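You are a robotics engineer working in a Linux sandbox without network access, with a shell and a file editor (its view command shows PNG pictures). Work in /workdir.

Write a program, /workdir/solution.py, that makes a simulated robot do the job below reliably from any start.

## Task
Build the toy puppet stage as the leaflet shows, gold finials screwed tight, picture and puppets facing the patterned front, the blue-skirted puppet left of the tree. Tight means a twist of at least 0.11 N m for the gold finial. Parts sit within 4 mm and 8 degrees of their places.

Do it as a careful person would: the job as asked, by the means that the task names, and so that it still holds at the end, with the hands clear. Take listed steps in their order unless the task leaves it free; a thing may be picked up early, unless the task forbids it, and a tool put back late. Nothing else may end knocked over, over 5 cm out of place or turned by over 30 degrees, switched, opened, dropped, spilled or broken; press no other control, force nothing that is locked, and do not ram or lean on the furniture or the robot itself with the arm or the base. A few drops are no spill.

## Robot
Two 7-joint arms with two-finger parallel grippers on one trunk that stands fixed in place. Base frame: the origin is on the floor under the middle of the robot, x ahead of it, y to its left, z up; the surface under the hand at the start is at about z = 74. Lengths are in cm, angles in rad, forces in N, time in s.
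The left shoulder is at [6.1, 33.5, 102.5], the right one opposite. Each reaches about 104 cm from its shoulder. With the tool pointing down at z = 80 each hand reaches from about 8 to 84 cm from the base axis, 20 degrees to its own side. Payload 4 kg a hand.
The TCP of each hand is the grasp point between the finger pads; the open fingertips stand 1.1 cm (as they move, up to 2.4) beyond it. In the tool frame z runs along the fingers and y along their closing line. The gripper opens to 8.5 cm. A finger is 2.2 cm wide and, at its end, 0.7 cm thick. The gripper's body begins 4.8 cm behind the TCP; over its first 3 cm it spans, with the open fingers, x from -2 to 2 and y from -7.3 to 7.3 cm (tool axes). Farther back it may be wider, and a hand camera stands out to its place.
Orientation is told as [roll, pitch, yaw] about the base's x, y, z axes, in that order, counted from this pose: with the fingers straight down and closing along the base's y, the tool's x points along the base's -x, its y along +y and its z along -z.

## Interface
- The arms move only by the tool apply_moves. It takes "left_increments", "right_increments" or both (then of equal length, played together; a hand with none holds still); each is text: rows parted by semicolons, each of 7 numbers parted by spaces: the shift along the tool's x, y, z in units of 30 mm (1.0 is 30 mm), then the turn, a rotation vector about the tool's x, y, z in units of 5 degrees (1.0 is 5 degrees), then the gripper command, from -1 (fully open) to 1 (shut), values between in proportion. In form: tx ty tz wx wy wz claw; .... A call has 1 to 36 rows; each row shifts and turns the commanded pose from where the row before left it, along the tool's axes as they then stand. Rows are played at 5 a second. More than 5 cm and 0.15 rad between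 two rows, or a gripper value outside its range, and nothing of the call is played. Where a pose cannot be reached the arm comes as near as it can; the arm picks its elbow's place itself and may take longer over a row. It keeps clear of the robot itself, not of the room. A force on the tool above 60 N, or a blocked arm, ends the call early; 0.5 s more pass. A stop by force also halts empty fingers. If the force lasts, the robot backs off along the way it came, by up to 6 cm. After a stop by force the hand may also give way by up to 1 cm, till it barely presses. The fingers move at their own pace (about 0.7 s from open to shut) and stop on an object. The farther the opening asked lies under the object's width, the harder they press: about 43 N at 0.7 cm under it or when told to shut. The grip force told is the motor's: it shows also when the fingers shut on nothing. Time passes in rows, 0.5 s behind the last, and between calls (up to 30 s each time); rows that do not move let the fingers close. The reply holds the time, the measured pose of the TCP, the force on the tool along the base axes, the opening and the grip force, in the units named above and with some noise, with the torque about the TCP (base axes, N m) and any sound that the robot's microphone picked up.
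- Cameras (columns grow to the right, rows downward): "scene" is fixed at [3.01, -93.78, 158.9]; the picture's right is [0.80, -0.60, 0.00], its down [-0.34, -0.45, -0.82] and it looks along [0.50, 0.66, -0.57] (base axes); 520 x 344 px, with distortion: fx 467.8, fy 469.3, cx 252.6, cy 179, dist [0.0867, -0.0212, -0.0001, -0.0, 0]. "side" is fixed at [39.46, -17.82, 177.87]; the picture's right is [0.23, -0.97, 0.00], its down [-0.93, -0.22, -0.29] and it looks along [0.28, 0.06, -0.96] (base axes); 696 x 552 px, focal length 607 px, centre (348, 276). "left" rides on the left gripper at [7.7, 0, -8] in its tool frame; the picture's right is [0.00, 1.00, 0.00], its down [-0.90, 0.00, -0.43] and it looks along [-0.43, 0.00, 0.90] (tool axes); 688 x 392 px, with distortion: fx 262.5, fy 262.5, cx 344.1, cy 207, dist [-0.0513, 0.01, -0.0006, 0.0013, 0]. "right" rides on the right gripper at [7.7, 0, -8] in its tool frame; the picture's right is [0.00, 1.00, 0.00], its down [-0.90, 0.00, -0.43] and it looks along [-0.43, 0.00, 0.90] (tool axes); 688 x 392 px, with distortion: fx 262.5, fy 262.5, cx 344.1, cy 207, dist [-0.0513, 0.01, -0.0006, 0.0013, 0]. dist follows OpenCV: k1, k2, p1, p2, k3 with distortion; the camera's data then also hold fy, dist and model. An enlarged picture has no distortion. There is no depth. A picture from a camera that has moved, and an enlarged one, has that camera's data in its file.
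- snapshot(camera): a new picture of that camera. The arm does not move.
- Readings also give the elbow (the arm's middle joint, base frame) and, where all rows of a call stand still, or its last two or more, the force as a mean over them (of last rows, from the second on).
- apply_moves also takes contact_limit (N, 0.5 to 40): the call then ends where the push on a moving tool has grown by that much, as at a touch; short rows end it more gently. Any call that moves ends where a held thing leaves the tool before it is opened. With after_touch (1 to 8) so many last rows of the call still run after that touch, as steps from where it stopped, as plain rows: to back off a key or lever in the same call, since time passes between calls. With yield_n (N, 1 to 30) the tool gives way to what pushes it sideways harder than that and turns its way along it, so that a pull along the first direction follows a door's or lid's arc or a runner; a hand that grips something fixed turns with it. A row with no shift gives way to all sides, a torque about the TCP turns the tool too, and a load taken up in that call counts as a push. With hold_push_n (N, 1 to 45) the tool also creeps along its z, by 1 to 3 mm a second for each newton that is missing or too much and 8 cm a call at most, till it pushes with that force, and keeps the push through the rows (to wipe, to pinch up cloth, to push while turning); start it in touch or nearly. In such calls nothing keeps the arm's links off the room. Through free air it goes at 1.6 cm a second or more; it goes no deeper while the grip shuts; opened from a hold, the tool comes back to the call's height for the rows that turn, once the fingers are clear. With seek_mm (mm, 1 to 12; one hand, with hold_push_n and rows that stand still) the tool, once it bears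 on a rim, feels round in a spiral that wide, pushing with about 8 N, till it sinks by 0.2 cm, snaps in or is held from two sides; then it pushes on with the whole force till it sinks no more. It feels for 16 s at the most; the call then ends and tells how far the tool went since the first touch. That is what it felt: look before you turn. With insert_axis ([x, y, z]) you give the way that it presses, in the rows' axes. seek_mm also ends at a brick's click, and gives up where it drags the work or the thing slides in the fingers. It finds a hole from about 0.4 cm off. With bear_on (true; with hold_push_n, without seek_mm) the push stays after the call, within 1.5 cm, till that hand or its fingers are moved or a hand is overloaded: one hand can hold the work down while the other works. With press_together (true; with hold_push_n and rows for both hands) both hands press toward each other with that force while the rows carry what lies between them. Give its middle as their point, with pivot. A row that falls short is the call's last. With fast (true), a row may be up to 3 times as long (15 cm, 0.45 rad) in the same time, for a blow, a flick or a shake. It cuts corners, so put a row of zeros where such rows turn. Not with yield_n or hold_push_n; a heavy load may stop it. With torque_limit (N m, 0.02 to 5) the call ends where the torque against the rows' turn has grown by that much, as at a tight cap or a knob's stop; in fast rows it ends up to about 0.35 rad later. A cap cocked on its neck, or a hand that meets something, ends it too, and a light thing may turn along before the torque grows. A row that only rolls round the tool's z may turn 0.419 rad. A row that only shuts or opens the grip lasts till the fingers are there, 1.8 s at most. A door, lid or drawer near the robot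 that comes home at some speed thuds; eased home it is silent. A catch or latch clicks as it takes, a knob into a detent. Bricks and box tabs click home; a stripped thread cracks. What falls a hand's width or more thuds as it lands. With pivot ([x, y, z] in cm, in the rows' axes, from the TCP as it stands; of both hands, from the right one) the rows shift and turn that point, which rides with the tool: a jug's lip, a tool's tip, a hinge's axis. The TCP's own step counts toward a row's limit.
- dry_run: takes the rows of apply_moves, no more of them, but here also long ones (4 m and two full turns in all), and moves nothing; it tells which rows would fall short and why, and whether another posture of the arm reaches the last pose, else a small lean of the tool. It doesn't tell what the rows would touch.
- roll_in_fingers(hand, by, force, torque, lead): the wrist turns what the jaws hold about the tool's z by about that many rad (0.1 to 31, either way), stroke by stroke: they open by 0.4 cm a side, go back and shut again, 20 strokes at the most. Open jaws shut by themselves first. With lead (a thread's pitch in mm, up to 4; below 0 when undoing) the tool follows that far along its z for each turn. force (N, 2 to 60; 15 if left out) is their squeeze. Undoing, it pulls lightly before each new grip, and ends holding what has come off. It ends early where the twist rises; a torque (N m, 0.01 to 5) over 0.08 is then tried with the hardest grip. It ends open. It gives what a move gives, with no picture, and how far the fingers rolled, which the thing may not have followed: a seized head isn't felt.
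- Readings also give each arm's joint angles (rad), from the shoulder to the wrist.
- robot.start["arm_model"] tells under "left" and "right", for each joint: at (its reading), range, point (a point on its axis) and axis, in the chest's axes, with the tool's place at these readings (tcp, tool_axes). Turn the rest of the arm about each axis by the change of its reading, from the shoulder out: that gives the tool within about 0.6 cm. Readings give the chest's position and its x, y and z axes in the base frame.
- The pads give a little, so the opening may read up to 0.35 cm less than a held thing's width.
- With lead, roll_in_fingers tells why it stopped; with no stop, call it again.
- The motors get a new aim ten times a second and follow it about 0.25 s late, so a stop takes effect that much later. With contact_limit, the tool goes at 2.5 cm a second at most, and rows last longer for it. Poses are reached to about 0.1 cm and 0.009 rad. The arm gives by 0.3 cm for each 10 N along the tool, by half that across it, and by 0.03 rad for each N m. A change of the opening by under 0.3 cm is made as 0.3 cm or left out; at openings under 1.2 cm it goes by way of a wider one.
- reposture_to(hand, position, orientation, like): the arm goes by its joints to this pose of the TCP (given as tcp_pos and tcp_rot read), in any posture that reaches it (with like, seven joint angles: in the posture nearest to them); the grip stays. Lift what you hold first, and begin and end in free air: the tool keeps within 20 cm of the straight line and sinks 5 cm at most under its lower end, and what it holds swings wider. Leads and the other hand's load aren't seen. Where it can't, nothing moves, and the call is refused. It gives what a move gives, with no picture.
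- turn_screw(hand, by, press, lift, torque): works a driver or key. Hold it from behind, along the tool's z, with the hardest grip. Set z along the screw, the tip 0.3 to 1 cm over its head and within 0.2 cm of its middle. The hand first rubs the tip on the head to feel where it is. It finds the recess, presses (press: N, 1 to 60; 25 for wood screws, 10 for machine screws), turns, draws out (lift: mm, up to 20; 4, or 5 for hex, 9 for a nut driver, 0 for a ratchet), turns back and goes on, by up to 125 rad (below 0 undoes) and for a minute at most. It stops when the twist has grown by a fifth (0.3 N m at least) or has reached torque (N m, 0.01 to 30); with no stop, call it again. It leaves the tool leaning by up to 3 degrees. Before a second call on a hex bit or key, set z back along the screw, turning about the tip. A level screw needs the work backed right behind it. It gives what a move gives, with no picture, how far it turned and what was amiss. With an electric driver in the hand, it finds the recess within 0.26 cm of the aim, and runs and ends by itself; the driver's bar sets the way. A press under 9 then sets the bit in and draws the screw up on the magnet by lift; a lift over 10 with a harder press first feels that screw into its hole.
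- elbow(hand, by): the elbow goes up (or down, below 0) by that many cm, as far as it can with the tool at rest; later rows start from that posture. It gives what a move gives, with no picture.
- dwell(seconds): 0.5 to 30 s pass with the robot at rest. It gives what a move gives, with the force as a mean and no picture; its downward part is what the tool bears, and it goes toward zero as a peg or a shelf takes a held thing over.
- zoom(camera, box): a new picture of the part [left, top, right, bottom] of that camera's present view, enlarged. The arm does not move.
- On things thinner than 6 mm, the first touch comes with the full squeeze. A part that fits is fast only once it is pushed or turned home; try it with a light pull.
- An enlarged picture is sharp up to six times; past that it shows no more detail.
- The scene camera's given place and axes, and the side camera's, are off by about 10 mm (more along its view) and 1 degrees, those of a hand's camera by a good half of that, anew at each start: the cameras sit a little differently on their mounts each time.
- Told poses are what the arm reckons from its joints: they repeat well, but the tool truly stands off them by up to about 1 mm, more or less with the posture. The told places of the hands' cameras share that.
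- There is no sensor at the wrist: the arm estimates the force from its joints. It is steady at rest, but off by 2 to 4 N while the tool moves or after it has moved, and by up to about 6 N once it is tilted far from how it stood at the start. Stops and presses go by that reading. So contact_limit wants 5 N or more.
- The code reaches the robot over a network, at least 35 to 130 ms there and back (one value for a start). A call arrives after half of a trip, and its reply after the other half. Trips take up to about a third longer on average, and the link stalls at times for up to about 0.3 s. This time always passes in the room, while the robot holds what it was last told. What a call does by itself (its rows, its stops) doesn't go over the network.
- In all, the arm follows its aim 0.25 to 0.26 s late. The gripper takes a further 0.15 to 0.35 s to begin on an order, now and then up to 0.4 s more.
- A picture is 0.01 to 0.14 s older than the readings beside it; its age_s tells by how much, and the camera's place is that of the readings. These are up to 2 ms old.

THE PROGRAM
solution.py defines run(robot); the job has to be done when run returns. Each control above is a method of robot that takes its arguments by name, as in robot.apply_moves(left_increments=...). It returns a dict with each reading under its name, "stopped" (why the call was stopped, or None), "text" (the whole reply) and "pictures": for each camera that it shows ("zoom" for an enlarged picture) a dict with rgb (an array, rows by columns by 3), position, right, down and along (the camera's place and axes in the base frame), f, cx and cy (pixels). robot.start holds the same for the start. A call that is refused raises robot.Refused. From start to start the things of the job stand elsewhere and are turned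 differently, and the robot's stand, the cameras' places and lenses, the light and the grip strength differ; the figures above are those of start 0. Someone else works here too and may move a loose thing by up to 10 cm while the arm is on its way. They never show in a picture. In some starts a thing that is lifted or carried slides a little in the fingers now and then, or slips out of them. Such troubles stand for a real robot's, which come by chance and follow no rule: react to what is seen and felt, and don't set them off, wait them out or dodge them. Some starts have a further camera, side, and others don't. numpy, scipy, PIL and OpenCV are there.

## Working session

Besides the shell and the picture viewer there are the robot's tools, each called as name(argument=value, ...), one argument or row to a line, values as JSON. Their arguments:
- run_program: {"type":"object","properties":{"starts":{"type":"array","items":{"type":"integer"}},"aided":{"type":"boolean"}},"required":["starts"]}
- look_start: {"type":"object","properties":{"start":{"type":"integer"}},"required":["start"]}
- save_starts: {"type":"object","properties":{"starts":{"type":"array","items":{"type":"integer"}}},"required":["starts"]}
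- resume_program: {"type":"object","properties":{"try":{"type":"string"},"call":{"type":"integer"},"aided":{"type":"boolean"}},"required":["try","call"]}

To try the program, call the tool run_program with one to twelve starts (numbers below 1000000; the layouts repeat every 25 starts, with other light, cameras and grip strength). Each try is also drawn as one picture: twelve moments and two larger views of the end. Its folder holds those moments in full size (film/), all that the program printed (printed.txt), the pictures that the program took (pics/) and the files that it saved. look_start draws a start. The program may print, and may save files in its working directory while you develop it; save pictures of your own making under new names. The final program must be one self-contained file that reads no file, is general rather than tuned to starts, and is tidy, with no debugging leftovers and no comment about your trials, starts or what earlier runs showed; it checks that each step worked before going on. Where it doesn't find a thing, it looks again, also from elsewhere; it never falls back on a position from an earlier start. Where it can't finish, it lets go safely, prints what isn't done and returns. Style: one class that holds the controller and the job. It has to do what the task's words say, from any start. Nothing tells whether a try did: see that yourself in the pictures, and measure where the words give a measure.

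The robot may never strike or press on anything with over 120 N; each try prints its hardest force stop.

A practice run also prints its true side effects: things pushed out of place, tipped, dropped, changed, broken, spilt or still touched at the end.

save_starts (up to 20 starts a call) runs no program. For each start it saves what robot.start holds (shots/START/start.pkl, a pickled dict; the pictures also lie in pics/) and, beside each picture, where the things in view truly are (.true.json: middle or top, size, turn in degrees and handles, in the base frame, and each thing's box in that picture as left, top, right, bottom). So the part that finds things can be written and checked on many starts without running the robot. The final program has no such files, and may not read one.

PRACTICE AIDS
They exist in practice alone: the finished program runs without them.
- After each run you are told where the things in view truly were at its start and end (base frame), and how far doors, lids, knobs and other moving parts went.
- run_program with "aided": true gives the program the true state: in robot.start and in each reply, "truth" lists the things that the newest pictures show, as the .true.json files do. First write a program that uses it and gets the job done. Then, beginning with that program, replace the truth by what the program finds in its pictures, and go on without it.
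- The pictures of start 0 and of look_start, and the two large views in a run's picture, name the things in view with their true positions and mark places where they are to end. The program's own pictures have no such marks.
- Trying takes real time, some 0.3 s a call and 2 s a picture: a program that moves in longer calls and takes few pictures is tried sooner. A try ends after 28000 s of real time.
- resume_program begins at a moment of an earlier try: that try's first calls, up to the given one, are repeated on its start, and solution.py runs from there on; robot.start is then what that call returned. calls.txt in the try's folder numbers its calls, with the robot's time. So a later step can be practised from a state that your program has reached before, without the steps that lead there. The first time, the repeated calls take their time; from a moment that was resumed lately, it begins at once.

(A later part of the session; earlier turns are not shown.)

```bash
cd /workdir/work; sed -n 561,1102p src/f_job.py
```

```text
    def approach(self, hand, tool, grip):
        """The poses before a grip: where the hand looks first, and just short of the part."""
        arm = self.arms[hand]
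        *farther, near = (within_reach(arm, tool @ pose(-(grip.depth + more) * Z))
                          for more in (6, 3, 1))
        return next((far for far in farther if len(postures(arm, far))), near), near

    def stance_cost(self, hand, part, grip, frames, gap):
        """What it costs to grip a part that stands at the first of some poses and to take it
        through the others; infinite where the arm cannot, or the open hand has no room."""
        arm, tools = self.arms[hand], np.array(frames) @ grip.pose
        far, near = self.approach(hand, tools[0], grip)
        joints = [easiest(arm, tool) for tool in (near, tools[0], tools[-1])]
        if any(posture is None for posture in joints):
            return np.inf
        opened, shut = hand_balls(grip.width + 2 * gap), hand_balls(grip.width)
        others = self.known(part) + self.room
        path = carried(opened, [far, *line(far, near, 3), *line(near, tools[0], 1)])
        if clearance(path, [Record(form=part.form, pose=frames[0])]).min() < 0.3:
            return np.inf
        room = min(clearance(path, others).min(), clearance(carried(shut, tools), others).min())
        if room < 0.15:
            return np.inf
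        return strain(arm, np.array(joints)).max() + 3 * max(1 - room, 0)

    def ranked(self, hand, grip, stances):
        """The stances that are within an arm's reach with a grip, by the least that they cost."""
        arm, found = self.arms[hand], []
        for stance in stances:
            spans = norm(wrist_of(arm, np.array(stance.frames) @ grip.pose), axis=1)
            if 27 < spans.min() and spans.max() < arm.reach:
                found.append((stance.cost + 0.8 * max(spans.max() - arm.reach + 3, 0), stance))
        return sorted(found, key=lambda entry: entry[0])

    def cheapest(self, hand, part, grip, stances, gap):
        """The cost of the best of some stances for a grip, and that stance."""
        best, choice = np.inf, None
        for cost, stance in self.ranked(hand, grip, stances):
            if cost < best - 0.3:
                cost += self.stance_cost(hand, part, grip, stance.frames, gap)
                best, choice = (cost, stance) if cost < best else (best, choice)
        return best, choice

    def pick_stances(self, part):
        """The turns in which a part can be taken as standing, each with its lift."""
        lift, twins = self.lift_of(part), part.use.twins
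        picks = [(0.0, part.pose @ pose(rotation=turn(k * 2 * np.pi / twins * Z)))
                 for k in range(twins)]
        if twins == 2 and not part.fallen:
            picks = [(3.0 * (frame[0, 0] < 0), frame) for _, frame in picks]
        if part.kind == "backdrop" and part.base:
            picks.append((6.0, part.pose @ pose(rotation=turn(-0.05 * Y))))
        return [Record(cost=cost, frames=[frame, shifted(frame, lift)]) for cost, frame in picks]

    def place_stances(self, part):
        """The turns in which a part can go in, each seated, just above that and hovering."""
        use, stances = part.use, []
        for spin in np.arange(use.twins if use.twins > 2 else 1) * 2 * np.pi / use.twins:
            frames = [shifted(self.entry(part, spin), rise * Z) for rise in (use.short - use.depth, 0.8)]
            stances.append(Record(cost=0.0, spin=spin, frames=[*frames, self.hover(part, spin)]))
        return stances

    def choose_grip(self, part):
        """The hand and grip that suit both where a part lies and where it goes, or else one
        from which the other hand can take it over."""
        picks, places, grips = self.pick_stances(part), self.place_stances(part), part.use.grips
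        if part.fallen:
            for pick in picks[:2 if part.use.twins == 2 else 1]:
                grips = grips + spare_pinches(part, pick.frames[0], self.known(part) + self.room)
        options = []
        for hand, grip in itertools.product(HANDS, grips):
            ranks = self.ranked(hand, grip, picks), self.ranked(hand, grip, places)
            if ranks[0] and (ranks[1] or part.fallen):
                least = grip.cost + sum(rank[0][0] for rank in ranks if rank)
                options.append((least, hand, grip))
        best = Record(cost=np.inf)
        for least, hand, grip in sorted(options, key=lambda option: option[0]):
            if least > best.cost - 0.3:
                break
            cost, pick = self.cheapest(hand, part, grip, picks, grip.gap)
            if grip.cost + cost < best.cost:
                onward = self.cheapest(hand, part, grip, places, SMALL_GAP)[0]
                if part.fallen and onward > AWKWARD:
                    onward = AWKWARD + self.choose_takeover(OTHER[hand], part, grip)[0]
                if grip.cost + cost + onward < best.cost:
                    best = Record(cost=grip.cost + cost + onward, hand=hand, grip=grip,
                                  stance=inv(part.pose) @ pick.frames[0])
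        if best.cost == np.inf:
            raise RuntimeError(f"no grip suits the {part.name}")
        return best

    def spot(self, hand, part):
        """Measures a part before the hand that is about to take it."""
        base, before, giver = self.parts[part.base or part.name], part.pose, self.holding(part)
        middle, corners = place(before, part.form.middle), self.corners(part)
        views = [self.photo(hand, np.vstack([corners + 3 * side for side in (X, -X, Y, -Y)]))]
        if giver:
            views.append(self.photo(giver, corners))
            self.follow_slide(giver, part, views)
            freedoms = self.held_freedoms(giver, part, 1)
        elif part.base:
            views.append(self.photo(hand, self.corners(base)))
            freedoms = [(self.group(base), base.pose, SLIDING), ([part], before, STANDING)]
        else:
            part.pose = self.guesses(part, [before], views, 3)[0].pose
            freedoms = [([part], pose(middle), SLIDING)]
        fit(freedoms, views, self.known(), (1.0, 0.4, 0.15))
        if giver:
            part.in_hand = inv(self.tool(giver)) @ part.pose
        elif part.use.twins > 2:
            part.pose = facing_as(part.pose, before)
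        if borne_out(self.group(base)) < 0.35 or borne_out([part]) < 0.25:
            self.forget(base)
            raise RuntimeError(f"the {part.name} is not where it was")
        if norm(place(part.pose, part.form.middle) - middle) > 1.5:
            raise RuntimeError(f"the {part.name} was moved")

    def reach_for(self, hand, part, grip, stance, then=()):
        """Brings the open fingers round a part, looking twice on the way."""
        def goal():
            return part.pose @ stance @ grip.pose

        self.jaws[hand] = grip.width + 2 * grip.gap
        far, near = self.approach(hand, goal(), grip)
        self.travel(hand, [(0, far)], [*line(far, near), *line(near, goal()), *then],
                    right_of_way=not self.holding(part))
        self.spot(hand, part)
        self.slide(hand, self.approach(hand, goal(), grip)[1], 1.2)
        self.spot(hand, part)
        self.slide(hand, self.approach(hand, goal(), grip)[1])
        if not self.feel(hand, goal(), 0.5):
            raise RuntimeError(f"the fingers met something on the way to the {part.name}")
        self.settle(hand, goal(), goal()[:3, 3], 0.06)
        if np.dot(apart(self.tool(hand), goal()), (1, 5)) > 0.7:
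            raise RuntimeError(f"the {hand} hand falls short of the {part.name}")
        return goal()

    def grasp(self, hand, part, grip, stance):
        """Closes a hand on a part."""
        goal = self.reach_for(hand, part, grip, stance)
        offset = inv(self.tool(hand)) @ goal
        self.set_jaws(hand, 0)
        if abs(self.state[hand + "_opening"] - grip.width) > 0.4:
            self.set_jaws(hand, grip.width + 2 * grip.gap)
            raise RuntimeError(f"the fingers did not close on the {part.name}")
        part.in_hand = nudge(np.r_[offset[:3, 3] * (1, 0, 1), turn_of(offset) * Y]) @ inv(grip.pose)
        self.held, part.grip = {hand: part, OTHER[hand]: None}, grip

    def pick(self, part):
        """Takes a part and lifts it clear. Gives the hand that holds it."""
        plan, lift = self.choose_grip(part), self.lift_of(part)
        self.grasp(plan.hand, part, plan.grip, plan.stance)
        if part.base:
            board = self.parts[part.base]
            socket = board.packings[0][part.name]
            board.packings = [packing for packing in board.packings if packing.pop(part.name) is socket]
        part.base, part.haunts = None, [part.pose, self.parts["floor"].pose @ part.seat]
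        self.slide(plan.hand, within_reach(self.arms[plan.hand], shifted(self.tool(plan.hand), lift)))
        return plan.hand

    # ------------------------------------------------------------------------- handing over

    def choose_takeover(self, hand, part, first):
        """The cost of the best grip for placing a part that a first grip leaves room for, and it."""
        def swept(grip, gap):
            balls = np.vstack([hand_balls(grip.width + more) for more in (0, 2 * gap)])
            return carried(balls, [grip.pose @ pose(-back * Z) for back in (0, 1.5, 3, 6)])

        giving, places, best = swept(first, SMALL_GAP), self.place_stances(part), (np.inf, None)
        for grip in sorted(part.use.grips, key=lambda grip: grip.cost):
            if grip.cost < best[0] - 0.3 and self.ranked(hand, grip, places):
                taking = swept(grip, grip.gap)
                room = min(*ball_gap(taking, giving[0]), *ball_gap(giving, taking[0]))
                if room > 0.5 and first.pose[:3, 2] @ grip.pose[:3, 2] < 0.5:
                    cost = grip.cost + max(2.5 - room, 0)
                    cost += self.cheapest(hand, part, grip, places, SMALL_GAP)[0]
                    best = (cost, grip) if cost < best[0] else best
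        return best

    def meetings(self, giver, part, grip):
        """Poses of a hand in which the other can take a part from it, with what each costs."""
        taker, goals = OTHER[giver], []
        hands = {giver: inv(part.in_hand), taker: grip.pose}
        for k, rotation in enumerate(Rotation.random(2000, random_state=0).as_matrix()):
            frame = pose(MEETING_PLACES[k % len(MEETING_PLACES)], rotation) @ pose(-part.form.middle)
            tools = {hand: np.array([frame @ hands[hand] @ pose(-back * Z) for back in (0, 12)])
                     for hand in HANDS}
            wrists = [wrist_of(self.arms[hand], tools[hand]) for hand in HANDS]
            spans, ahead = norm(wrists, axis=2), np.min(wrists, (0, 1))[0]
            crossing = tools["left"][0, 1, 2] - tools["right"][0, 1, 2]
            if spans.min() < 32 or spans.max() > self.arms[giver].reach - 3 or ahead < 8 or crossing > -0.6:
                continue
            joints = [easiest(self.arms[hand], tool) for hand in HANDS for tool in tools[hand]]
            balls = np.vstack([carried(hand_balls(WIDEST)[::3], tools[hand]) for hand in HANDS])
            if (all(posture is not None for posture in joints)
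                    and clearance(balls, self.known(part) + self.room).min() > 3):
                cost = sum(strain(self.arms[hand], np.array(pair)).max()
                           for hand, pair in zip(HANDS, (joints[:2], joints[2:])))
                goals.append((3 * cost, tools[giver][0]))
        return goals

    def hand_over(self, giver, part):
        """Passes a part to the other hand, in a grip that suits its place. Gives that hand."""
        taker, first = OTHER[giver], part.grip
        grip = self.choose_takeover(taker, part, Record(**{**vars(first), "pose": inv(part.in_hand)}))[1]
        if grip is None:
            raise RuntimeError(f"the {taker} hand has no room to take the {part.name} over")
        grip = Record(**{**vars(grip), "depth": grip.depth + 3})
        self.park(taker)
        self.travel(giver, self.meetings(giver, part, grip))
        self.grasp(taker, part, grip, np.eye(4))
        self.release(giver, first)
        part.grip.depth -= 3
        return taker

    # ------------------------------------------------------------------------------ placing

    def junctions(self, part):
        """For each tip, two rings of six marks round it and one round its mouth."""
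        ring = lathe([(0.7, 0)], count=6)
        return [np.vstack([tip + ring + 0.3 * Z, tip + ring + 1.6 * Z, mouth + ring])
                for tip, mouth in zip(place(part.pose, part.use.tips), self.mouths(part))]

    def junction_photos(self, hand, part):
        eye, views = self.camera(hand)[:3, 3], []
        balls = np.vstack([self.robot_balls(side) for side in HANDS])
        lens = Record(pose=self.camera(hand), cover=np.full((392, 688), np.inf),
                      **vars(self.lenses[hand]))
        for k, marks in enumerate(self.junctions(part)):
            if (norm(eye - marks[0]) < 62 and pixels(lens, marks)[2].all()
                    and self.visible(eye, marks, balls) > 0.3):
                views.append(self.photo(hand, np.vstack([marks, marks[-6:] - 1.5 * Z])))
                views[-1].junction, views[-1].sight = k, unit(eye - marks.mean(0))
        return views

    def sightings(self, hand, part, tip):
        """Pictures of a whole part, and close ones of where it goes in.

        If a tip is given, the other hand moves until that tip was seen from two sides.
        """
        observer, corners = OTHER[hand], self.corners(part)
        corners = np.vstack([corners + 1.5 * Z, corners - 3 * Z])
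        wholes, details = [self.photo(hand, corners)], self.junction_photos(hand, part)
        for moves_left in (0,) if tip is None else (3, 2, 1, 0):
            more = self.junction_photos(observer, part)
            if more or tip is None:
                wholes.append(self.photo(observer, corners))
            details += more
            sights = [view.sight for view in details if view.junction == tip]
            if (not moves_left or len(wholes) > 1 and doubt(sights) < CROSSED
                    or not self.watch(observer, self.junctions(part)[tip], sights, len(wholes) == 1)):
                break
        return wholes, details

    def stage_freedoms(self, part, afresh):
        """How the stage may have shifted, and within it the parts that take another."""
        floor = self.parts["floor"]
        group = [item for item in (self.tidy(floor) if afresh else self.group(floor))
                 if item is not part]
        freedoms = [(group, floor.pose, np.multiply(RESTING, 3 if afresh else 1))]
        for support in group:
            if support.name in part.supports and support is not floor:
                riders = [item for item in group
                          if len(part.supports) == 1 and support.name in item.supports]
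                freedoms.append(([support, *riders], support.pose, SWAYING))
        return freedoms

    def held_freedoms(self, hand, part, share):
        """How a held part may have shifted between the pads, and rolled if it is round."""
        freedoms = [([part], self.tool(hand) @ pose(Z), np.multiply(PINCHED, share))]
        if part.fallen and FALLEN[part.kind].round:
            freedoms.append(([part], part.pose, np.multiply(ROLLING, share)))
        return freedoms

    def follow_slide(self, hand, part, views):
        """Finds a held part anew if it has slid or swung between the pads."""
        tool, parts = self.tool(hand), self.known()
        pad, closing = tool @ pose(Z), tool[:3, 1]
        best = trial(part, part.pose, (pad, PINCHED), views, parts, (0.6, 0.3))
        for swing, shift in ((0.3, 2.4), (1.0, 3.6)):
            frames = [about(pad[:3, 3], angle * closing) @ part.pose for angle in spaced(swing, 0.1)]
            shifts = grid(spaced(shift, 0.3), [0], spaced(shift, 0.3)) @ tool[:3, :3].T
            slid = trial(part, match(part.form, views, frames, shifts, closing)[1], (pad, PINCHED),
                         views, parts, (0.6, 0.3))
            if slid.score > best.score + 0.15:
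                best, part.pose = slid, slid.pose
            if best.fit > 0.45:
                return

    def measure(self, hand, part, tip=None):
        """Measures a held part against what it goes into; afresh and closely at a given tip."""
        wholes, details = self.sightings(hand, part, tip)
        tool, afresh = self.tool(hand), tip is not None
        if afresh:
            askew = turn_of(inv(tool) @ part.pose @ part.grip.pose)
            part.pose = about(place(part.pose, part.form.middle),
                              -tool[:3, :3] @ (askew * (1, 0, 1))) @ part.pose
        self.follow_slide(hand, part, wholes)
        freedoms = self.stage_freedoms(part, afresh)
        fit(self.held_freedoms(hand, part, 1 if afresh else 0.3) + freedoms, wholes + details,
            self.known(), (0.6, 0.3, 0.12) if afresh else (0.3, 0.12))
        part.in_hand = inv(tool) @ part.pose
        if part.fit < 0.25:
            raise RuntimeError(f"the {part.name} could not be made out in the fingers")
        if borne_out(freedoms[0][0]) < 0.3:
            raise RuntimeError("the stage is not where it was")

    def sunk(self, part):
        """How far each tip stands under its mouth; far below zero if it is beside it."""
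        offsets = self.mouths(part) - place(part.pose, part.use.tips)
        return np.where(norm(offsets[:, :2], axis=1) < 0.8, offsets[:, 2], -np.inf)

    def poise(self, hand, part, k, offset):
        """Holds one tip of a part just over its mouth. Of two tips, the first leads."""
        tips, goal = part.use.tips, self.entry(part, part.spin)
        if len(tips) == 2:
            goal = goal @ pose(rotation=turn(-LEAD / np.ptp(tips[:, 1]) * X))
        point = self.mouths(part)[k] + offset
        goal = shifted(goal, point - place(goal, tips[k])) @ inv(part.in_hand)
        rise = (point - place(part.pose, tips[k]))[2]
        if rise > 0.15:
            self.slide(hand, within_reach(self.arms[hand], shifted(self.tool(hand), rise * Z)), 0.3)
        if apart(self.tool(hand), goal)[0] > 1.5:
            hover = self.parts["floor"].pose[:3, :3] @ part.use.hover
            self.slide(hand, shifted(goal, hover - offset), 0.5)
            self.feel(hand, goal)
        return goal, point

    def enter(self, hand, part):
        """Brings each tip of a held part into its mouth, one after the other."""
        for k in range(len(part.use.tips)):
            for offset in TRIAL_OFFSETS:
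                if self.sunk(part)[k] > 0.25:
                    break
                self.slide(hand, self.poise(hand, part, k, 0.4 * Z)[0], 0.3)
                self.measure(hand, part, k)
                offset = self.parts["floor"].pose[:3, :3] @ offset
                self.settle(hand, *self.poise(hand, part, k, 0.3 * Z + offset))
                self.feel(hand, shifted(self.tool(hand), -0.8 * Z), 0.12)
                self.measure(hand, part)
            if self.sunk(part)[k] < 0.25:
                raise RuntimeError(f"the {part.name} would not go in")

    def lower(self, hand, part):
        """Levels a part that has entered and lowers it home."""
        home = part.use.depth - part.use.short
        for _ in range(3):
            entry = self.entry(part, part.spin)
            sunk = entry[2, 3] - part.pose[2, 3]
            for depth in np.r_[np.arange(sunk + 0.3, home - 1, 4.0), max(home - 0.4, sunk)]:
                self.feel(hand, shifted(entry, -depth * Z) @ inv(part.in_hand), 0.35)
            self.feel(hand, shifted(self.tool(hand), -0.6 * Z), 0.12)
            self.measure(hand, part)
            if self.sunk(part).min() > home - 0.25:
                return
        raise RuntimeError(f"the {part.name} would not go home")

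    def release(self, hand, grip):
        self.held[hand] = None
        self.set_jaws(hand, grip.width + 2 * SMALL_GAP)
        far, near = self.approach(hand, self.tool(hand), grip)
        self.play(hand, line(self.tool(hand), near, 0.8) + line(near, far))

    def check(self, hand, part, short=0.0):
        """Makes sure that a part which has been let go sits in its place, or `short` above it."""
        floor = self.parts["floor"]
        for tip in (None, 0):
            wholes, details = self.sightings(hand, part, tip)
            freedoms = self.stage_freedoms(part, tip is not None)
            fit([([part], part.pose, LOOSE), *freedoms], wholes + details, self.known())
            seat = floor.pose @ part.seat
            if part.use.twins > 2:
                part.pose = facing_as(part.pose, seat)
            if (part.fit > 0.25 and apart(part.pose, seat)[1] < 0.12
                    and self.sunk(part).min() > part.use.depth - short - 0.25):
                part.base, floor.packings[0][part.name] = "floor", shifted(part.seat, short * Z)
                return
        raise RuntimeError(f"the {part.name} does not sit in its place")

    # ----------------------------------------------------------------------------- screwing

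    def choose_stroke(self, part, frame):
        """The hand, grip and longest run of stances in which a finial can be turned clockwise."""
        others, options = self.known(part) + self.room, []
        for count in (31, 21, 16, 11, 6):
            for hand, grip, first in itertools.product(HANDS, part.use.grips, np.arange(12) * 0.26):
                stances = np.array([pose(angle * PITCH / (2 * np.pi) * Z, turn((first + angle) * Z))
                                    for angle in -STROKE_STEP * np.arange(count)])
                arm, tools = self.arms[hand], frame @ stances @ grip.pose
                if norm(wrist_of(arm, tools), axis=1).max() > arm.reach - 1:
                    continue
                joints = easiest(arm, tools[count // 2])
                trails = [] if joints is None else [
                    follow(arm, joints, half) for half in (tools[count // 2::-1], tools[count // 2:])]
                if trails and all(trail is not None for trail in trails):
                    options.append((strain(arm, np.vstack(trails)).max() + grip.cost / 2,
                                    hand, grip, stances))
            for cost, hand, grip, stances in sorted(options, key=lambda option: option[0]):
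                balls = carried(hand_balls(grip.width + 2 * grip.gap), frame @ stances @ grip.pose)
                if cost < 4 and clearance(balls, others).min() > 0.15:
                    return hand, grip, stances
            options.clear()
        raise RuntimeError(f"neither hand can turn the {part.name}")

    def stroke(self, hand, part, squeeze, tools):
        """Grips a finial, turns it through some poses, lets go and turns back."""
        width = part.use.grips[0].width
        self.settle(hand, tools[0], part.pose[:3, 3], 0.07)
        self.set_jaws(hand, width - squeeze)
        if self.state[hand + "_opening"] < width - 0.25:
            raise RuntimeError(f"the {part.name} is not between the fingers")
        self.play(hand, tools[1:])
        self.set_jaws(hand, width + 1.0)
        self.play(hand, tools[apart(np.array(tools), self.tool(hand))[1].argmin()::-1])

    def flutes(self, hand, part):
        """Measures a finial between the open fingers. Gives the ripple of its flutes."""
        view = self.photo(hand, self.corners(part))
        fit([([part], part.pose, CENTRING)], [view], self.known())
        if part.fit < 0.3:
            raise RuntimeError(f"the {part.name} is not between the fingers")
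        return fluting(view, part)

    def screw(self, part):
        """Turns a finial down its thread in a light grip, in short strokes toward the end, until its
        flutes no longer follow the fingers. A little turn in a firm grip then adds to that twist."""
        floor, period = self.parts["floor"], 2 * np.pi / FLUTES
        hand, grip, stances = self.choose_stroke(part, upright(floor.pose @ part.seat))
        part.pose = facing_as(part.pose, floor.pose @ part.seat)
        self.reach_for(hand, part, grip, stances[0], part.pose @ stances @ grip.pose)
        part.pose = upright(part.pose)
        ripple = self.flutes(hand, part)
        for _ in range(int(1.3 * THREAD / (SHORT_STROKE * STROKE_STEP))):
            steps = int(np.clip((THREAD - part.turned) / STROKE_STEP, SHORT_STROKE, len(stances) - 1))
            angle = steps * STROKE_STEP
            self.stroke(hand, part, LIGHT, list(part.pose @ stances[:steps + 1] @ grip.pose))
            part.turned += angle
            part.pose = shifted(part.pose, -angle * PITCH / (2 * np.pi) * Z * (part.turned < THREAD))
            floor.packings[0][part.name] = shifted(
                part.seat, max(1 - part.turned / THREAD, 0) * part.use.short * Z)
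            before, ripple = ripple, self.flutes(hand, part)
            lag = (angle - np.angle(np.vdot(before, ripple)) / FLUTES + 0.1) % period - 0.1
            part.turned -= lag
            if lag > 0.2 and part.turned > THREAD:
                self.stroke(hand, part, FIRM, list(part.pose @ stances[:3] @ grip.pose))
                self.release(hand, grip)
                return self.check(hand, part)
            if lag > 0.2:
                part.turned = THREAD + 0.1
        raise RuntimeError(f"the {part.name} does not get tight")

    # ------------------------------------------------------------------------------ the job

    def install(self, part):
        self.need(self.parts["floor"], part)
        if part.base != "floor":
            hand, places = self.holding(part) or self.pick(part), self.place_stances(part)
            if part.fallen and self.cheapest(hand, part, part.grip, places, SMALL_GAP)[0] > AWKWARD + 1:
                hand = self.hand_over(hand, part)
            part.spin = (self.cheapest(hand, part, part.grip, places, SMALL_GAP)[1] or places[0]).spin
            self.travel(hand, [(0, self.hover(part, part.spin) @ inv(part.in_hand))])
            self.measure(hand, part, 0)
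            self.enter(hand, part)
            self.lower(hand, part)
            self.release(hand, part.grip)
            self.check(hand, part, part.use.short)
            part.turned = 0.0
        if part.kind == "finial":
            self.screw(part)
        part.done = True

    def inspect(self):
        """Looks at the finished stage once more, and closely at any part that seems amiss."""
        floor = self.parts["floor"]
        self.need(floor)
        views = self.overlook()
        self.tidy(floor)
        self.confirm(floor, views)
        self.need(floor)
        for part in self.group(floor):
            if part is not floor and borne_out([part]) < 0.35:
                part.done = False
                self.check("left", part)
                part.done = True

    def retreat(self, hand):
        """Draws a hand back from its work: an empty one along its fingers, a full one upward."""
        arm, part, tool = self.arms[hand], self.held[hand], self.tool(hand)
        if part:
            self.slide(hand, within_reach(arm, shifted(tool, self.lift_of(part))))
            self.park(hand)
        elif self.jaws[hand] < WIDEST:
            self.set_jaws(hand, max(self.jaws[hand], self.state[hand + "_opening"] + SMALL_GAP))
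            self.feel(hand, within_reach(arm, tool @ pose(-8 * Z)))

    def recover(self):
        """Clears the hands, looks over the table and searches for whatever has moved."""
        for hand in HANDS:
            self.retreat(hand)
        views = self.overlook()
        for part in self.known():
            if not part.base and part.pose is not None and not self.holding(part):
                self.confirm(part, views)
        self.find([part for part in self.missing() if not part.use], self.search)
        self.find([part for part in self.missing() if part.use], self.rummage)

    def persist(self, step, *arguments):
        """Tries a step until it works. Tells whether it did."""
        for attempt in range(ATTEMPTS):
            try:
                if attempt:
                    self.recover()
                step(*arguments)
                return True
            except (RuntimeError, self.robot.Refused) as trouble:
                print(trouble)
        return False

    def withdraw(self, hand):
        """Puts back what a hand still holds, and takes the hand away."""
        part = self.held[hand]
        self.retreat(hand)
        if part:
            goal = part.haunts[0] @ inv(part.in_hand)
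            self.travel(hand, [(0, shifted(goal, 3.5 * Z))])
            self.feel(hand, shifted(goal, -0.5 * Z), 0.2)
            self.release(hand, part.grip)
        self.park(hand)

    def build(self):
        parts = [self.parts[name] for name, *_ in STEPS]
        if self.persist(self.survey) and all(self.persist(self.install, part) for part in parts):
            self.persist(self.inspect)
        for hand in sorted(HANDS, key=lambda hand: self.held[hand] is not None):
            self.persist(self.withdraw, hand)
        undone = [part.name for part in parts if not part.done]
        print("Not done: " + ", ".join(undone) if undone else "The stage is built.")


def run(robot):
    StageBuilder(robot).build()
```

```bash
cd /workdir/work; cat mock.py devrun.py ed.py off.py t.py
```

```text
"""kinematic mock: checks planning on all layouts without pictures"""
import sys,time,copy,traceback
from off import *
import stage
class Fake:
    class Refused(Exception): pass
    def __init__(s,n):
        s.start=pickle.load(open('/workdir/shots/%d/start.pkl'%n,'rb')); st=s.start
        chest=pose(st['chest position'],np.transpose(st['chest axes']))
        s.arms={h:arm_of(st['arm_model'][h],chest) for h in HANDS}; s.q={h:np.array(st[h+'_joint angles']) for h in HANDS}
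        s.cmd={h:forward(s.arms[h],s.q[h])[0] for h in HANDS}; s.open={h:8.5 for h in HANDS}; s.t=0; s.width={h:0 for h in HANDS}; s.calls=0; s.worst=0; s.elbows=0; s.reps=0; s.wide={h:Record(**{**vars(a),'low':a.low-.1,'high':a.high+.1}) for h,a in s.arms.items()}
    def reply(s,stopped=None):
        r=dict(stopped=stopped,time=s.t,text='')
        for h in HANDS:
            T=forward(s.arms[h],s.q[h])[0]; r[h+'_tcp_pos']=T[:3,3]; r[h+'_tcp_rot']=Rotation.from_matrix(T[:3,:3]@TOOL_DOWN).as_euler('xyz'); r[h+'_joint angles']=s.q[h].copy(); r[h+'_opening']=s.open[h]; r[h+'_torque']=r[h+'_ft_force']=np.zeros(3)
        return r
    def elbow(s,hand,by):
        a=s.arms[hand]; q=s.q[hand]; s.t+=2; s.elbows+=1
        z0=forward(a,q)[1][3,2]
        for _ in range(200):
            if forward(a,q)[1][3,2]>z0+by: break
            T,P,A=forward(a,q); J=np.c_[np.cross(A,T[:3,3]-P),30*A].T; n=np.linalg.svd(J)[2][-1]*.02
            up=[forward(a,q+k*n)[1][3,2]-P[3,2] for k in(1,-1)]
            if max(up)<.002: break
            t=follow(a,q+n*(1 if up[0]>up[1] else -1),[s.cmd[hand]])
            if t is None or (np.minimum(t[-1]-a.low,a.high-t[-1])<.07).any(): break
            q=t[-1]
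        s.q[hand]=q; return s.reply()
    def reposture_to(s,hand,position,orientation,like):
        s.t+=15; s.reps+=1; s.q[hand]=np.array(like); s.cmd[hand]=forward(s.arms[hand],s.q[hand])[0]; return s.reply()
    def apply_moves(s,**kw):
        s.calls+=1
        for h in HANDS:
            if h+'_increments' not in kw: continue
            rows=[np.array(r.split(),float) for r in kw[h+'_increments'].split(';')]; assert len(rows)<=36
            for r in rows:
                assert norm(r[:3])*3<=5 and np.radians(norm(r[3:6])*5)<=(.419 if norm(r[3:5])<1e-4 else .15),r
                goal=s.cmd[h]@pose(r[:3]*3,turn(np.radians(r[3:6]*5))); tr=follow(s.wide[h],s.q[h],line(s.cmd[h],goal,.6,.025)+[goal])
                if tr is None: print('   !! falls short',h,s.q[h]); return s.reply()
                s.q[h]=tr[-1]; s.cmd[h]=goal; s.t+=max(.2,norm(r[:3])*3/2.5 if 'contact_limit' in kw else 0); s.worst=max(s.worst,strain(s.arms[h],s.q[h]))
                w=max((1-r[6])/2*8.5,s.width[h]); 
                if abs(w-s.open[h])>.3 and len(rows)==1: s.t+=.8
                s.open[h]=w
        s.t+=.65; return s.reply()
class Mock(StageBuilder):
    def __init__(s,n):
        super().__init__(Fake(n)); s.n=n; s.state=s.robot.reply(); s.bias={h:np.zeros(3) for h in HANDS}; s.pics=0; s.log=[]
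        P=layout(n); by=lambda k:[p.pose for p in P if p.kind==k]; T={k:by(k)[0] for k in('floor','post holder','figure holder','gable','trunk')}
        T['right finial'],T['left finial']=by('finial'); rng=np.random.default_rng(n)
        T['leaflet']=T['floor']@pose((rng.uniform(14,17),rng.uniform(-3,3),-2.4),turn(rng.uniform(-.15,.15)*Z)); s.T=T
    def photo(s,hand,points=None): s.pics+=1; return Record(hand=hand,pose=s.camera(hand))
    def search(s,part,views):
        part.pose=s.T[part.name].copy(); part.fit=1
        if part.packings: part.packings=[dict(part.packings[0])]; s.tidy(part)
        return True
    def stroke(s,hand,part,sq,tools):
        super().stroke(hand,part,sq,tools); part.true=min(getattr(part,'true',0)+(len(tools)-1)*STROKE_STEP,THREAD+.7)
    def flutes(s,hand,part): return np.array([np.exp(1j*FLUTES*getattr(part,'true',0))])
    def confirm(s,*a): pass
    def choose_stroke(s,part,f):
        t=time.process_time(); r=super().choose_stroke(part,f); s.robot.width[r[0]]=2.5; s.log.append('      stroke %s n %d z %s %.1fs'%(r[0],len(r[2]),r[1].pose[:3,2].round(2),time.process_time()-t)); return r
    def spot(s,hand,part,*a): s.pics+=1
    def choose_grip(s,part):
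        t=time.process_time(); p=super().choose_grip(part); s.robot.width[p.hand]=p.grip.width
        T=s.entry(part,0)@p.grip.pose; T=inv(s.parts['floor'].pose)@T
        s.log.append('%-13s %-5s cost %4.1f at %s z %s cam %s  %.1fs'%(part.name,p.hand,p.cost,p.grip.pose[:3,3].round(1),T[:3,2].round(2),T[:3,0].round(1),time.process_time()-t)); return p
    def watch(s,hand,marks,earlier,needed):
        t=time.process_time(); t0=s.robot.t; ok=super().watch(hand,marks,earlier,needed); d=s.camera(hand)[:3,3]-marks.mean(0)
        s.log.append('      watch %s az %4.0f el %2.0f d %2.0f seen %.2f own %d  %.1fs cpu %.1f'%(hand,np.degrees(np.arctan2(d[1],d[0])),np.degrees(np.arcsin(d[2]/norm(d))),norm(d),s.visible(s.camera(hand)[:3,3],marks,s.robot_balls(OTHER[hand])),len(earlier),s.robot.t-t0,time.process_time()-t)+' %s doubt %.1f'%(ok,doubt([*earlier,unit(d)]))); return ok
    def check(s,hand,part,short=0):
        f=s.parts['floor']; f.packings[0][part.name]=shifted(part.seat,short*Z); s.tidy(f)
    def release(s,hand,*a):
        s.robot.width[hand]=0; super().release(hand,*a)
def nofit(freedoms,*a,**k):
    for g,_,_ in freedoms:
        for p in g: p.fit=1; p.seen=20
stage.fit=nofit; stage.trial=lambda p,f,*a:Record(pose=f,score=1.5,fit=.7); stage.match=lambda form,views,frames,*a,**k:(0,frames[len(frames)//2]); stage.template=lambda *a,**k:0; stage.agreement=lambda *a:[1]
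def note(*a):
    e=sys.exc_info()[1]
    if e is not None: print('   TROUBLE',e,'<'.join(f.name for f in traceback.extract_tb(e.__traceback__)[::-1]))
stage.print=note
if __name__=='__main__':
    for n in eval(sys.argv[1]):
        t=time.process_time(); m=Mock(n); err=''
        try: m.build()
        except Exception as e: err=repr(e)+' '+'<'.join(f.name for f in traceback.extract_tb(e.__traceback__)[::-1])+(traceback.format_exc() if not isinstance(e,RuntimeError) else '')
        if len(sys.argv)>2: print('\n'.join(m.log))
        print(n,'sim %.0f s, calls %d pics %d cpu %.0f strain %.1f elbows %d reps %d'%(m.robot.t,m.robot.calls,m.pics,time.process_time()-t,m.robot.worst,m.robot.elbows,m.robot.reps),sum(p.done for p in m.parts.values()),err,m.log[-1] if err and m.log else '',flush=True)
"""development wrapper: logs, overlays, truth comparison, checkpoints"""
import os
os.environ['OMP_NUM_THREADS']=os.environ['OPENBLAS_NUM_THREADS']='1'
import sys,time,pickle,traceback,functools
import stage
from off import *
cv2.setNumThreads(1)
LOG=open('log.txt','w'); B=None; OVERLAY=True; _fit=stage.fit
def rel(T):
    f=B.parts['floor'].pose; T=T if f is None else inv(f)@T
    return '%s %s'%(T[:3,3].round(2),np.degrees(turn_of(T)).round(1))
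def vs_truth(p):
    if not B.truth or p.pose is None: return ''
    c=place(p.pose,p.form.middle); best=None
    for t in B.truth:
        if KIND.get(t['name'],[0])[0]==p.kind:
            d=c-np.array(t['centre'])
            if best is None or norm(d)<norm(best[0]): best=d,t
    if not best: return ' (no truth)'
    d,t=best; return ' err %s yaw %.0f tilt %.0f/%s'%(d.round(2),(np.degrees(heading(p.pose))-t['yaw']-90+90)%180-90,np.degrees(np.arccos(min(1,p.pose[2,2]))),t['tilt'])
def fit(freedoms,views,parts,*a,**k):
    if traceback.extract_stack()[-2].name=='trial': return _fit(freedoms,views,parts,*a,**k)
    before={p.name:p.pose.copy() for g,_,_ in freedoms for p in g}; who=traceback.extract_stack()[-2].name; heads=[]
    rec=dict(who=who,views=[v.n for v in views],freedoms=[([p.name for p in g],f.copy(),np.array(sp)) for g,f,sp in freedoms],poses={p.name:p.pose.copy() for p in parts},kinds={p.name:p.kind for p in parts},args=a[:1],truth=B.truth,tools={h:B.tool(h) for h in HANDS})
    r=_fit(freedoms,views,parts,*a,**k)
    rec['after']={p.name:p.pose.copy() for p in parts}; pickle.dump(rec,open('views/f%03d_%s.pkl'%(B.n,who),'wb'))
    for g,_,_ in freedoms:
        p=g[0] if len(g)==1 else next((q for q in g if q.base is None),g[0])
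        if p not in heads: heads.append(p)
    for p in heads:
        m=p.form.middle; B.say('fit/%s %s: fit %.2f seen %.0f moved %s %s%s'%(who,p.name,p.fit,p.seen,(place(p.pose,m)-place(before[p.name],m)).round(2),np.degrees(turn_of(p.pose@inv(before[p.name]))).round(1),vs_truth(p)))
    if OVERLAY:
        ims=[]
        for v in views:
            v.rgb=np.uint8(np.clip(v.image*B.grey[v.hand],0,255)); ims.append(draw(v,[p for p in parts if in_view(p,v)],parts)); del v.rgb
        H=max(i.shape[0] for i in ims); W=max(i.shape[1] for i in ims); ims=[np.pad(i,((0,H-i.shape[0]),(0,W-i.shape[1]),(0,0))) for i in ims]; cols=2 if len(ims)<5 else 3
        while len(ims)%cols and len(ims)>1: ims.append(ims[0]*0)
        cv2.imwrite('o%03d_%s_%s.jpg'%(B.n,who,heads[0].name.replace(' ','_')),np.vstack([np.hstack(ims[i:i+cols]) for i in range(0,len(ims),cols)]),[1,85])
    return r
stage.fit=fit
_trial=stage.trial
def trial(part,frame,*a):
    g=_trial(part,frame,*a); who=traceback.extract_stack()[-2].name
    if who=='examine': B.trials.append(g)
    elif who!='guesses':
        m=part.form.middle; B.say('trial/%s %s %.2f fit %.2f at %s %s'%(who,part.name,g.score,g.fit,(place(g.pose,m)-place(part.pose,m)).round(2),np.degrees(turn_of(g.pose@inv(part.pose))).round(0)))
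    return g
stage.trial=trial
class Stop(BaseException): pass
class Dev(StageBuilder):
    n=0; truth=None; depth=0; STOP=None; VERB=True
    def say(s,*a): print('%3d %6.1f %s'%(s.n,s.state['time'],' '*s.depth),*a,flush=True,file=LOG)
    def call(s,control,**k):
        s.n+=1
        try: return super().call(control,**k)
        finally:
            r=s.state
            if r.get('truth'): s.truth=r['truth']['things'] if isinstance(r['truth'],dict) else r['truth']
            if r.get('truth') and control=='zoom':
                kinds=[p.kind for p in s.held.values() if p]; vars(s).setdefault('places',{}); first=s.n<50
                for t in s.truth:
                    old=s.places.setdefault(t['name'],[])
                    if KIND.get(t['name'],[0])[0] not in kinds and all(norm(np.subtract(t['centre'],c))>.45 for c in old):
                        old.append(t['centre'])
                        if not first: s.say('TRUTH',t['name'],t['centre'],t.get('yaw'),t.get('tilt'))
            extra=[l for l in r['text'].split('\n') if l and not l.startswith(('left','right','chest','time','truth','picture')) and 'picture' not in l]
            if control!='zoom' and (r['stopped'] or extra): s.say('  >',control,(r['stopped'] or '').split(';')[0].replace('the force on the tool changed by as much as was asked','touch'),extra if not r['stopped'] else [e for e in extra if r['stopped'] not in e],*[(h,r[h+'_ft_force']) for h in HANDS if h+'_increments' in k])
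    def photo(s,hand,*a):
        v=super().photo(hand,*a); v.n=s.n; os.makedirs('views',exist_ok=True)
        pickle.dump(dict(hand=hand,pose=v.pose,f=v.f,cx=v.cx,cy=v.cy,cover=np.float16(v.cover[2::5,2::5]),grey=s.grey[hand],jpg=cv2.imencode('.jpg',np.uint8(np.clip(v.image*s.grey[hand]+.5,0,255)),[1,97,7,0x111111])[1]),open('views/%03d.pkl'%s.n,'wb')); return v
    def drive(s,hand,route):
        p=s.held[hand]; drops=vars(s).setdefault('drops',{})
        if not p or p.name not in drops: return super().drive(hand,route)
        k=drops.pop(p.name); poses=route.poses[:k+5]; steps=[inv(a)@b for a,b in zip([s.tool(hand),*poses],poses)]; op=1-2*(p.grip.width+1)/WIDEST
        rows=[' '.join('%.5f'%v for v in(*T[:3,3]/3,*np.degrees(turn_of(T))/5,op if k<=i<k+3 else 1)) for i,T in enumerate(steps)]+['0 0 0 0 0 0 1']*3
        s.say('DROP',p.name,'at row',k); s.call('apply_moves',**{hand+'_increments':';'.join(rows)}); s.say('still held'); return False
    def save(s,tag):
        d={k:v for k,v in vars(s).items() if k!='robot'}; d['state']={k:v for k,v in s.state.items() if k!='pictures'}
        pickle.dump(d,open('c%03d_%s.pkl'%(s.n,tag.replace(' ','_')),'wb'))
def traced(name,after=None,save=False):
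    f=getattr(StageBuilder,name,None)
    if f is None: return
    def g(s,*a,**k):
        tag=' '.join(x if isinstance(x,str) else x.name for x in a if isinstance(x,str) or hasattr(x,'name'))
        if save:
            s.save(name+'_'+tag)
            if s.STOP==name+' '+tag: raise Stop()
        if not after: s.say(name,tag)
        s.depth+=1
        try: r=f(s,*a,**k)
        finally: s.depth-=1
        if after: s.say(name,tag,after(s,r,*a))
        return r
    setattr(Dev,name,g)
def tips(s,r,hand,part,*a):
    F=s.parts['floor'].pose[:3,:3]; return 'tips-mouths %s part %s force %s'%(((place(part.pose,part.use.tips)-s.mouths(part))@F).round(2).tolist(),rel(part.pose),s.state[hand+'_ft_force'])
for n in('install','screw','recover','inspect'): traced(n,save=True)
for n in('enter','lower','release','park','unwind','find','pick','withdraw','retreat','search','forget','rummage','hand_over','close_views'): traced(n)
traced('measure',tips)
traced('choose_grip',lambda s,r,p,*a:'%s cost %.1f at %s z %s x %s'%(r.hand,r.cost,r.grip.pose[:3,3].round(1),r.grip.pose[:3,2].round(2),r.grip.pose[:3,0].round(1)))
traced('set_jaws',lambda s,r,h,o:'%.2f -> %.2f %s'%(o,s.state[h+'_opening'],s.state[h+'_ft_force']))
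traced('watch',lambda s,r,h,spots,*a:(lambda d:'%s az %.0f el %.0f d %.0f'%(r,np.degrees(np.arctan2(d[1],d[0])),np.degrees(np.arcsin(d[2]/norm(d))),norm(d)))(s.camera(h)[:3,3]-spots.mean(0)))
traced('stroke',lambda s,r,h,p,sq,tools:'sq %.2f angle %.0f force %s'%(sq,np.degrees((len(tools)-1)*STROKE_STEP),s.state[h+'_ft_force']))
def flute_note(s,r,h,p):
    old=vars(s).get('ripple'); s.ripple=r; t=[t for t in s.truth or [] if t['name']=='gold finial' and norm(np.subtract(t['centre'],p.pose[:3,3]))<3]
    return 'turned %.0f'%np.degrees(p.turned-THREAD)+('' if old is None else ' phase %.1f coh %.2f'%(np.degrees(np.angle(np.vdot(old,r)))/FLUTES,abs(np.vdot(old,r))/norm(old)/norm(r)))+''.join(' TRUE z %.1f yaw %s'%(u['centre'][2],u['yaw']) for u in t)
traced('flutes',flute_note)
def note(*a):
    e=sys.exc_info()[1]
    if e is not None: B.say('TROUBLE',e,'<'.join(f.name for f in traceback.extract_tb(e.__traceback__)[::-1] if f.name!='g'))
    else: B.say('PRINT',*a)
    print(B.n,*a)
stage.print=note
traced('choose_stroke',lambda s,r,p,*a:'%s n %d z %s'%(r[0],len(r[2]),r[1].pose[:3,2].round(2)))
traced('guesses',lambda s,r,p,*a:' | '.join('%.2f %.2f (%.1f %.1f %.0f)'%(g.score,g.fit,*g.pose[:2,3],np.degrees(heading(g.pose))) for g in r))
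traced('check',lambda s,r,h,p,*a:'sunk %s'%s.sunk(p).round(2)+'off %s'%(lambda D:(D[:3,3].round(2),np.degrees(turn_of(D)).round(1)))(inv(s.parts['floor'].pose@p.seat)@p.pose).__repr__())
_ex=StageBuilder.examine
def examine(s,part,frame):
    s.trials=[]; n0=s.n; s.save('examine_'+part.name); s.depth+=1
    try: _ex(s,part,frame)
    finally: s.depth-=1
    G=sorted(s.trials,key=lambda g:-(g.fit-.45)*g.seen); D=[]; s.trials=[]
    for x in G:
        if all(apart(x.pose,y.pose)[1]>.5 if part.kind!='finial' else x.pose[:3,2]@y.pose[:3,2]<.9 for y in D): D.append(x)
    s.say('examine',part.name,'views %d-%d'%(n0+1,s.n),'n',len(G),'FOUND' if part.pose is not None else 'no',vs_truth(part),' | '.join('%.1f %.2f %.2f t%.0f'%((x.fit-.45)*x.seen,x.fit,x.score,np.degrees(np.arccos(np.clip(x.pose[2,2],-1,1)))) for x in D[:3]))
    pickle.dump(dict(frame=frame,views=s.last_views,pose=part.pose,truth=s.truth,best=G[0].pose),open('views/e%03d.pkl'%n0,'wb'))
Dev.examine=examine
_cv=Dev.close_views
def close_views(s,*a):
    V=_cv(s,*a); s.last_views=[v.n for v in V]; return V
Dev.close_views=close_views
traced('choose_takeover',None) if False else None
def start(robot,checkpoint=None,stop=None,cls=Dev):
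    global B
    if checkpoint:
        import glob
        B=cls.__new__(cls); vars(B).update(pickle.load(open(glob.glob('/workdir/runs/'+checkpoint+'*')[0],'rb'))); B.robot=robot; B.state=robot.start; B.depth=0
        for p in B.parts.values(): p.form=SHAPES[p.kind]; p.use=HANDLING.get(p.kind)
    else: B=cls(robot)
    B.STOP=stop; return B
def guarded(f,*a):
    t=time.time()
    try: f(*a)
    except Stop: B.say('stop')
    except Exception as e: traceback.print_exc(file=LOG); print(B.n,repr(e))
    import resource
    B.say('end: cpu %.0f s, real %.0f s, mem %d MB'%(time.process_time(),time.time()-t,resource.getrusage(0).ru_maxrss/1024))
class Ed:
    def __init__(s,p): s.p='/workdir/work/'+p; s.s=open(s.p).read()
    def __enter__(s): return s
    def __exit__(s,t,*a):
        if t is None: open(s.p,'w').write(s.s)
    def rep(s,a,b):
        assert s.s.count(a)==1,(s.s.count(a),a); s.s=s.s.replace(a,b)
    def between(s,start,end,new):
        i=s.s.index(start); j=s.s.index(end,i+1) if end else len(s.s); s.s=s.s[:i]+new+s.s[j:]
"""offline helpers"""
import pickle,json,time,sys
from stage import *
np.set_printoptions(precision=3,suppress=True,linewidth=160)
KIND={'stage floor':('floor',1.2),'grooved stage post':('post',-8.05),'black trestle':('trestle',-1.25),'painted backdrop':('backdrop',-7.4),'carved gable':('gable',-2.7),'green banana trunk':('trunk',0),'blue-skirted little puppet':('blue puppet',-3.5),'red-faced little puppet':('red puppet',-3.5),'leaf-shaped tree':('tree',-3.8),'gold finial':('finial',-1.45),'figure holder':('figure holder',1.1),'post holder':('post holder',1.1)}
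def true_parts(things):
    out=[]
    for t in things:
        if t['name'] in KIND:
            k,dz=KIND[t['name']]; T=pose(np.array(t['centre'])+dz*Z,turn(np.radians(t['yaw']+90)*Z))
            if k=='post': T=T@pose((0,0,0),turn(np.pi*Z))
            if k in('finial','gable'): T[2,3]=t['foot_top_z'][0]
            if k in('post','trestle'): T[2,3]=t['foot_top_z'][0]+1.7
            out.append(Record(name=k,kind=k,form=SHAPES[k],pose=T,fit=0,tilt=t['tilt']))
    return out
def layout(s):
    import glob
    seen=[];
    for f in glob.glob('/workdir/shots/%d/pics/*.true.json'%(s%25)):
        for t in json.load(open(f))['things']:
            if not any(t['name']==u['name'] and t['centre']==u['centre'] for u in seen): seen.append(t)
    P=true_parts(seen); by=lambda k:[p for p in P if p.kind==k]
    if not by('post holder'):
        T=by('trestle')[0].pose.copy(); T[:3,3]=np.mean([p.pose[:3,3] for p in by('post')+by('trestle')],0); P.append(Record(name='post holder',kind='post holder',form=SHAPES['post holder'],pose=T,fit=0))
    if not by('figure holder'):
        T=by('backdrop')[0].pose@pose((-6,0,1.8)); P.append(Record(name='figure holder',kind='figure holder',form=SHAPES['figure holder'],pose=T,fit=0))
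    return sorted(P,key=lambda p:(list(SHAPES).index(p.kind),p.pose[1,3]))
def mkview(p,hand,grey=None,opening=(8.5,8.5),delta=None):
    rgb=p['rgb']
    if 'dist' in p: rgb=cv2.undistort(rgb,np.array([[p['f'],0,p['cx']],[0,p['f'],p['cy']],[0,0,1]]),np.array(p['dist']))
    R=Rotation.from_matrix(np.c_[p['right'],p['down'],p['along']]).as_matrix()
    v=Record(hand=hand,pose=pose(p['position'],R),f=p['f'],cx=p['cx'],cy=p['cy'],maps=None,rgb=rgb)
    if delta is not None: v.pose=v.pose@nudge(delta)
    balls=[]
    for h,w in zip(HANDS,opening):
        b=hand_balls(w); b[:,:3]=place(pose(*p['tcp'][h]),b[:,:3]); balls.append(b)
    v.cover=robot_cover(v,np.vstack(balls),rgb.shape[:2])
    if grey is None:
        r,c,s=pixels(v,grid(np.arange(52,80,1),np.arange(-50,35,1),[74])); px=rgb[r[s],c[s]].astype(float)
        sat=np.ptp(np.log(px+10),axis=1); grey=np.median(px[sat<np.median(sat)],0)
    v.grey=grey; v.image=(rgb/grey).astype(np.float32); return v
def draw(v,parts,allparts=None,scale=1,cover=False):
    im=cv2.resize(v.rgb[...,::-1],None,fx=scale,fy=scale,interpolation=cv2.INTER_CUBIC)
    if cover:
        m=cv2.resize(np.isfinite(v.cover).astype(np.uint8),None,fx=scale,fy=scale); cv2.drawContours(im,cv2.findContours(m,cv2.RETR_LIST,cv2.CHAIN_APPROX_NONE)[0],-1,(255,0,255),1)
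    for p in parts:
        l=outline(p,v,allparts or parts); c,r,_=project(v,l.points)
        for a,b in zip(c,r): cv2.circle(im,(int(((a+.5)*scale-.5)*16),int(((b+.5)*scale-.5)*16)),14,(255,255,0),-1,cv2.LINE_AA,4)
    return im[::-1,::-1].copy() if v.pose[2,1]>0 or (abs(v.pose[2,1])<.3 and v.pose[0,1]>0) else im
def sheet(ims,cols,out='m.png'):
    H=max(i.shape[0] for i in ims); W=max(i.shape[1] for i in ims); ims=[np.pad(i,((0,H-i.shape[0]),(0,W-i.shape[1]),(0,0))) for i in ims]
    while len(ims)%cols: ims.append(ims[0]*0)
    cv2.imwrite('/workdir/work/'+out,np.vstack([np.hstack(ims[i:i+cols]) for i in range(0,len(ims),cols)]))
L=lambda f:pickle.load(open('/workdir/runs/'+f+'.pkl','rb'))
import glob
def ckpt(name):
    return Record(**pickle.load(open(sorted(glob.glob('/workdir/runs/'+name+'*'))[0],'rb')))
def loadview(run,n):
    v=Record(**pickle.load(open('/workdir/runs/%s/views/%03d.pkl'%(run,n),'rb')),maps=None); v.rgb=cv2.imdecode(v.jpg,1)
    v.cover=cv2.resize(np.float32(v.cover),v.rgb.shape[1::-1],interpolation=cv2.INTER_NEAREST); v.image=np.float32(v.rgb/v.grey); return v
import os

def loadfit(run,n,after=False):
    r=Record(**pickle.load(open(sorted(glob.glob('/workdir/runs/%s/views/f%03d_*'%(run,n)))[0],'rb')))
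    r.P={k:Record(name=k,kind=r.kinds[k],form=SHAPES[r.kinds[k]],pose=(r.after if after else r.poses)[k].copy(),fit=0,seen=0) for k in r.poses}
    r.V=[loadview(run,k) for k in r.views]; r.F=[([r.P[k] for k in g],f,sp) for g,f,sp in r.freedoms]; r.parts=list(r.P.values()); return r
from off import *
import sys
def builder(name):
    B=StageBuilder.__new__(StageBuilder); vars(B).update(vars(ckpt(name)))
    for p in B.parts.values(): p.form=SHAPES[p.kind]; p.use=HANDLING.get(p.kind)
    return B
if __name__=='__main__':
  for c in ('030_start10/c784_rec','030_start17/c674_rec'):
    B=builder(c); p=B.parts['trunk']; h='right'
    goal=B.hover(p,p.spin)@inv(p.in_hand); print(goal, B.joints(h), easiest(B.arms[h],goal), norm(wrist_of(B.arms[h],goal)))
    balls=carried(B.load_balls(h),goal)
    for o in B.known(p)+B.room: print(getattr(o,'name','room'),clearance(balls,[o]),end='; ')
    print([ (round(c,1),len(w)) for c,w in B.ways(h,goal)][:5])
    print(B.mouths(p),B.parts['floor'].pose[:3,3])
```

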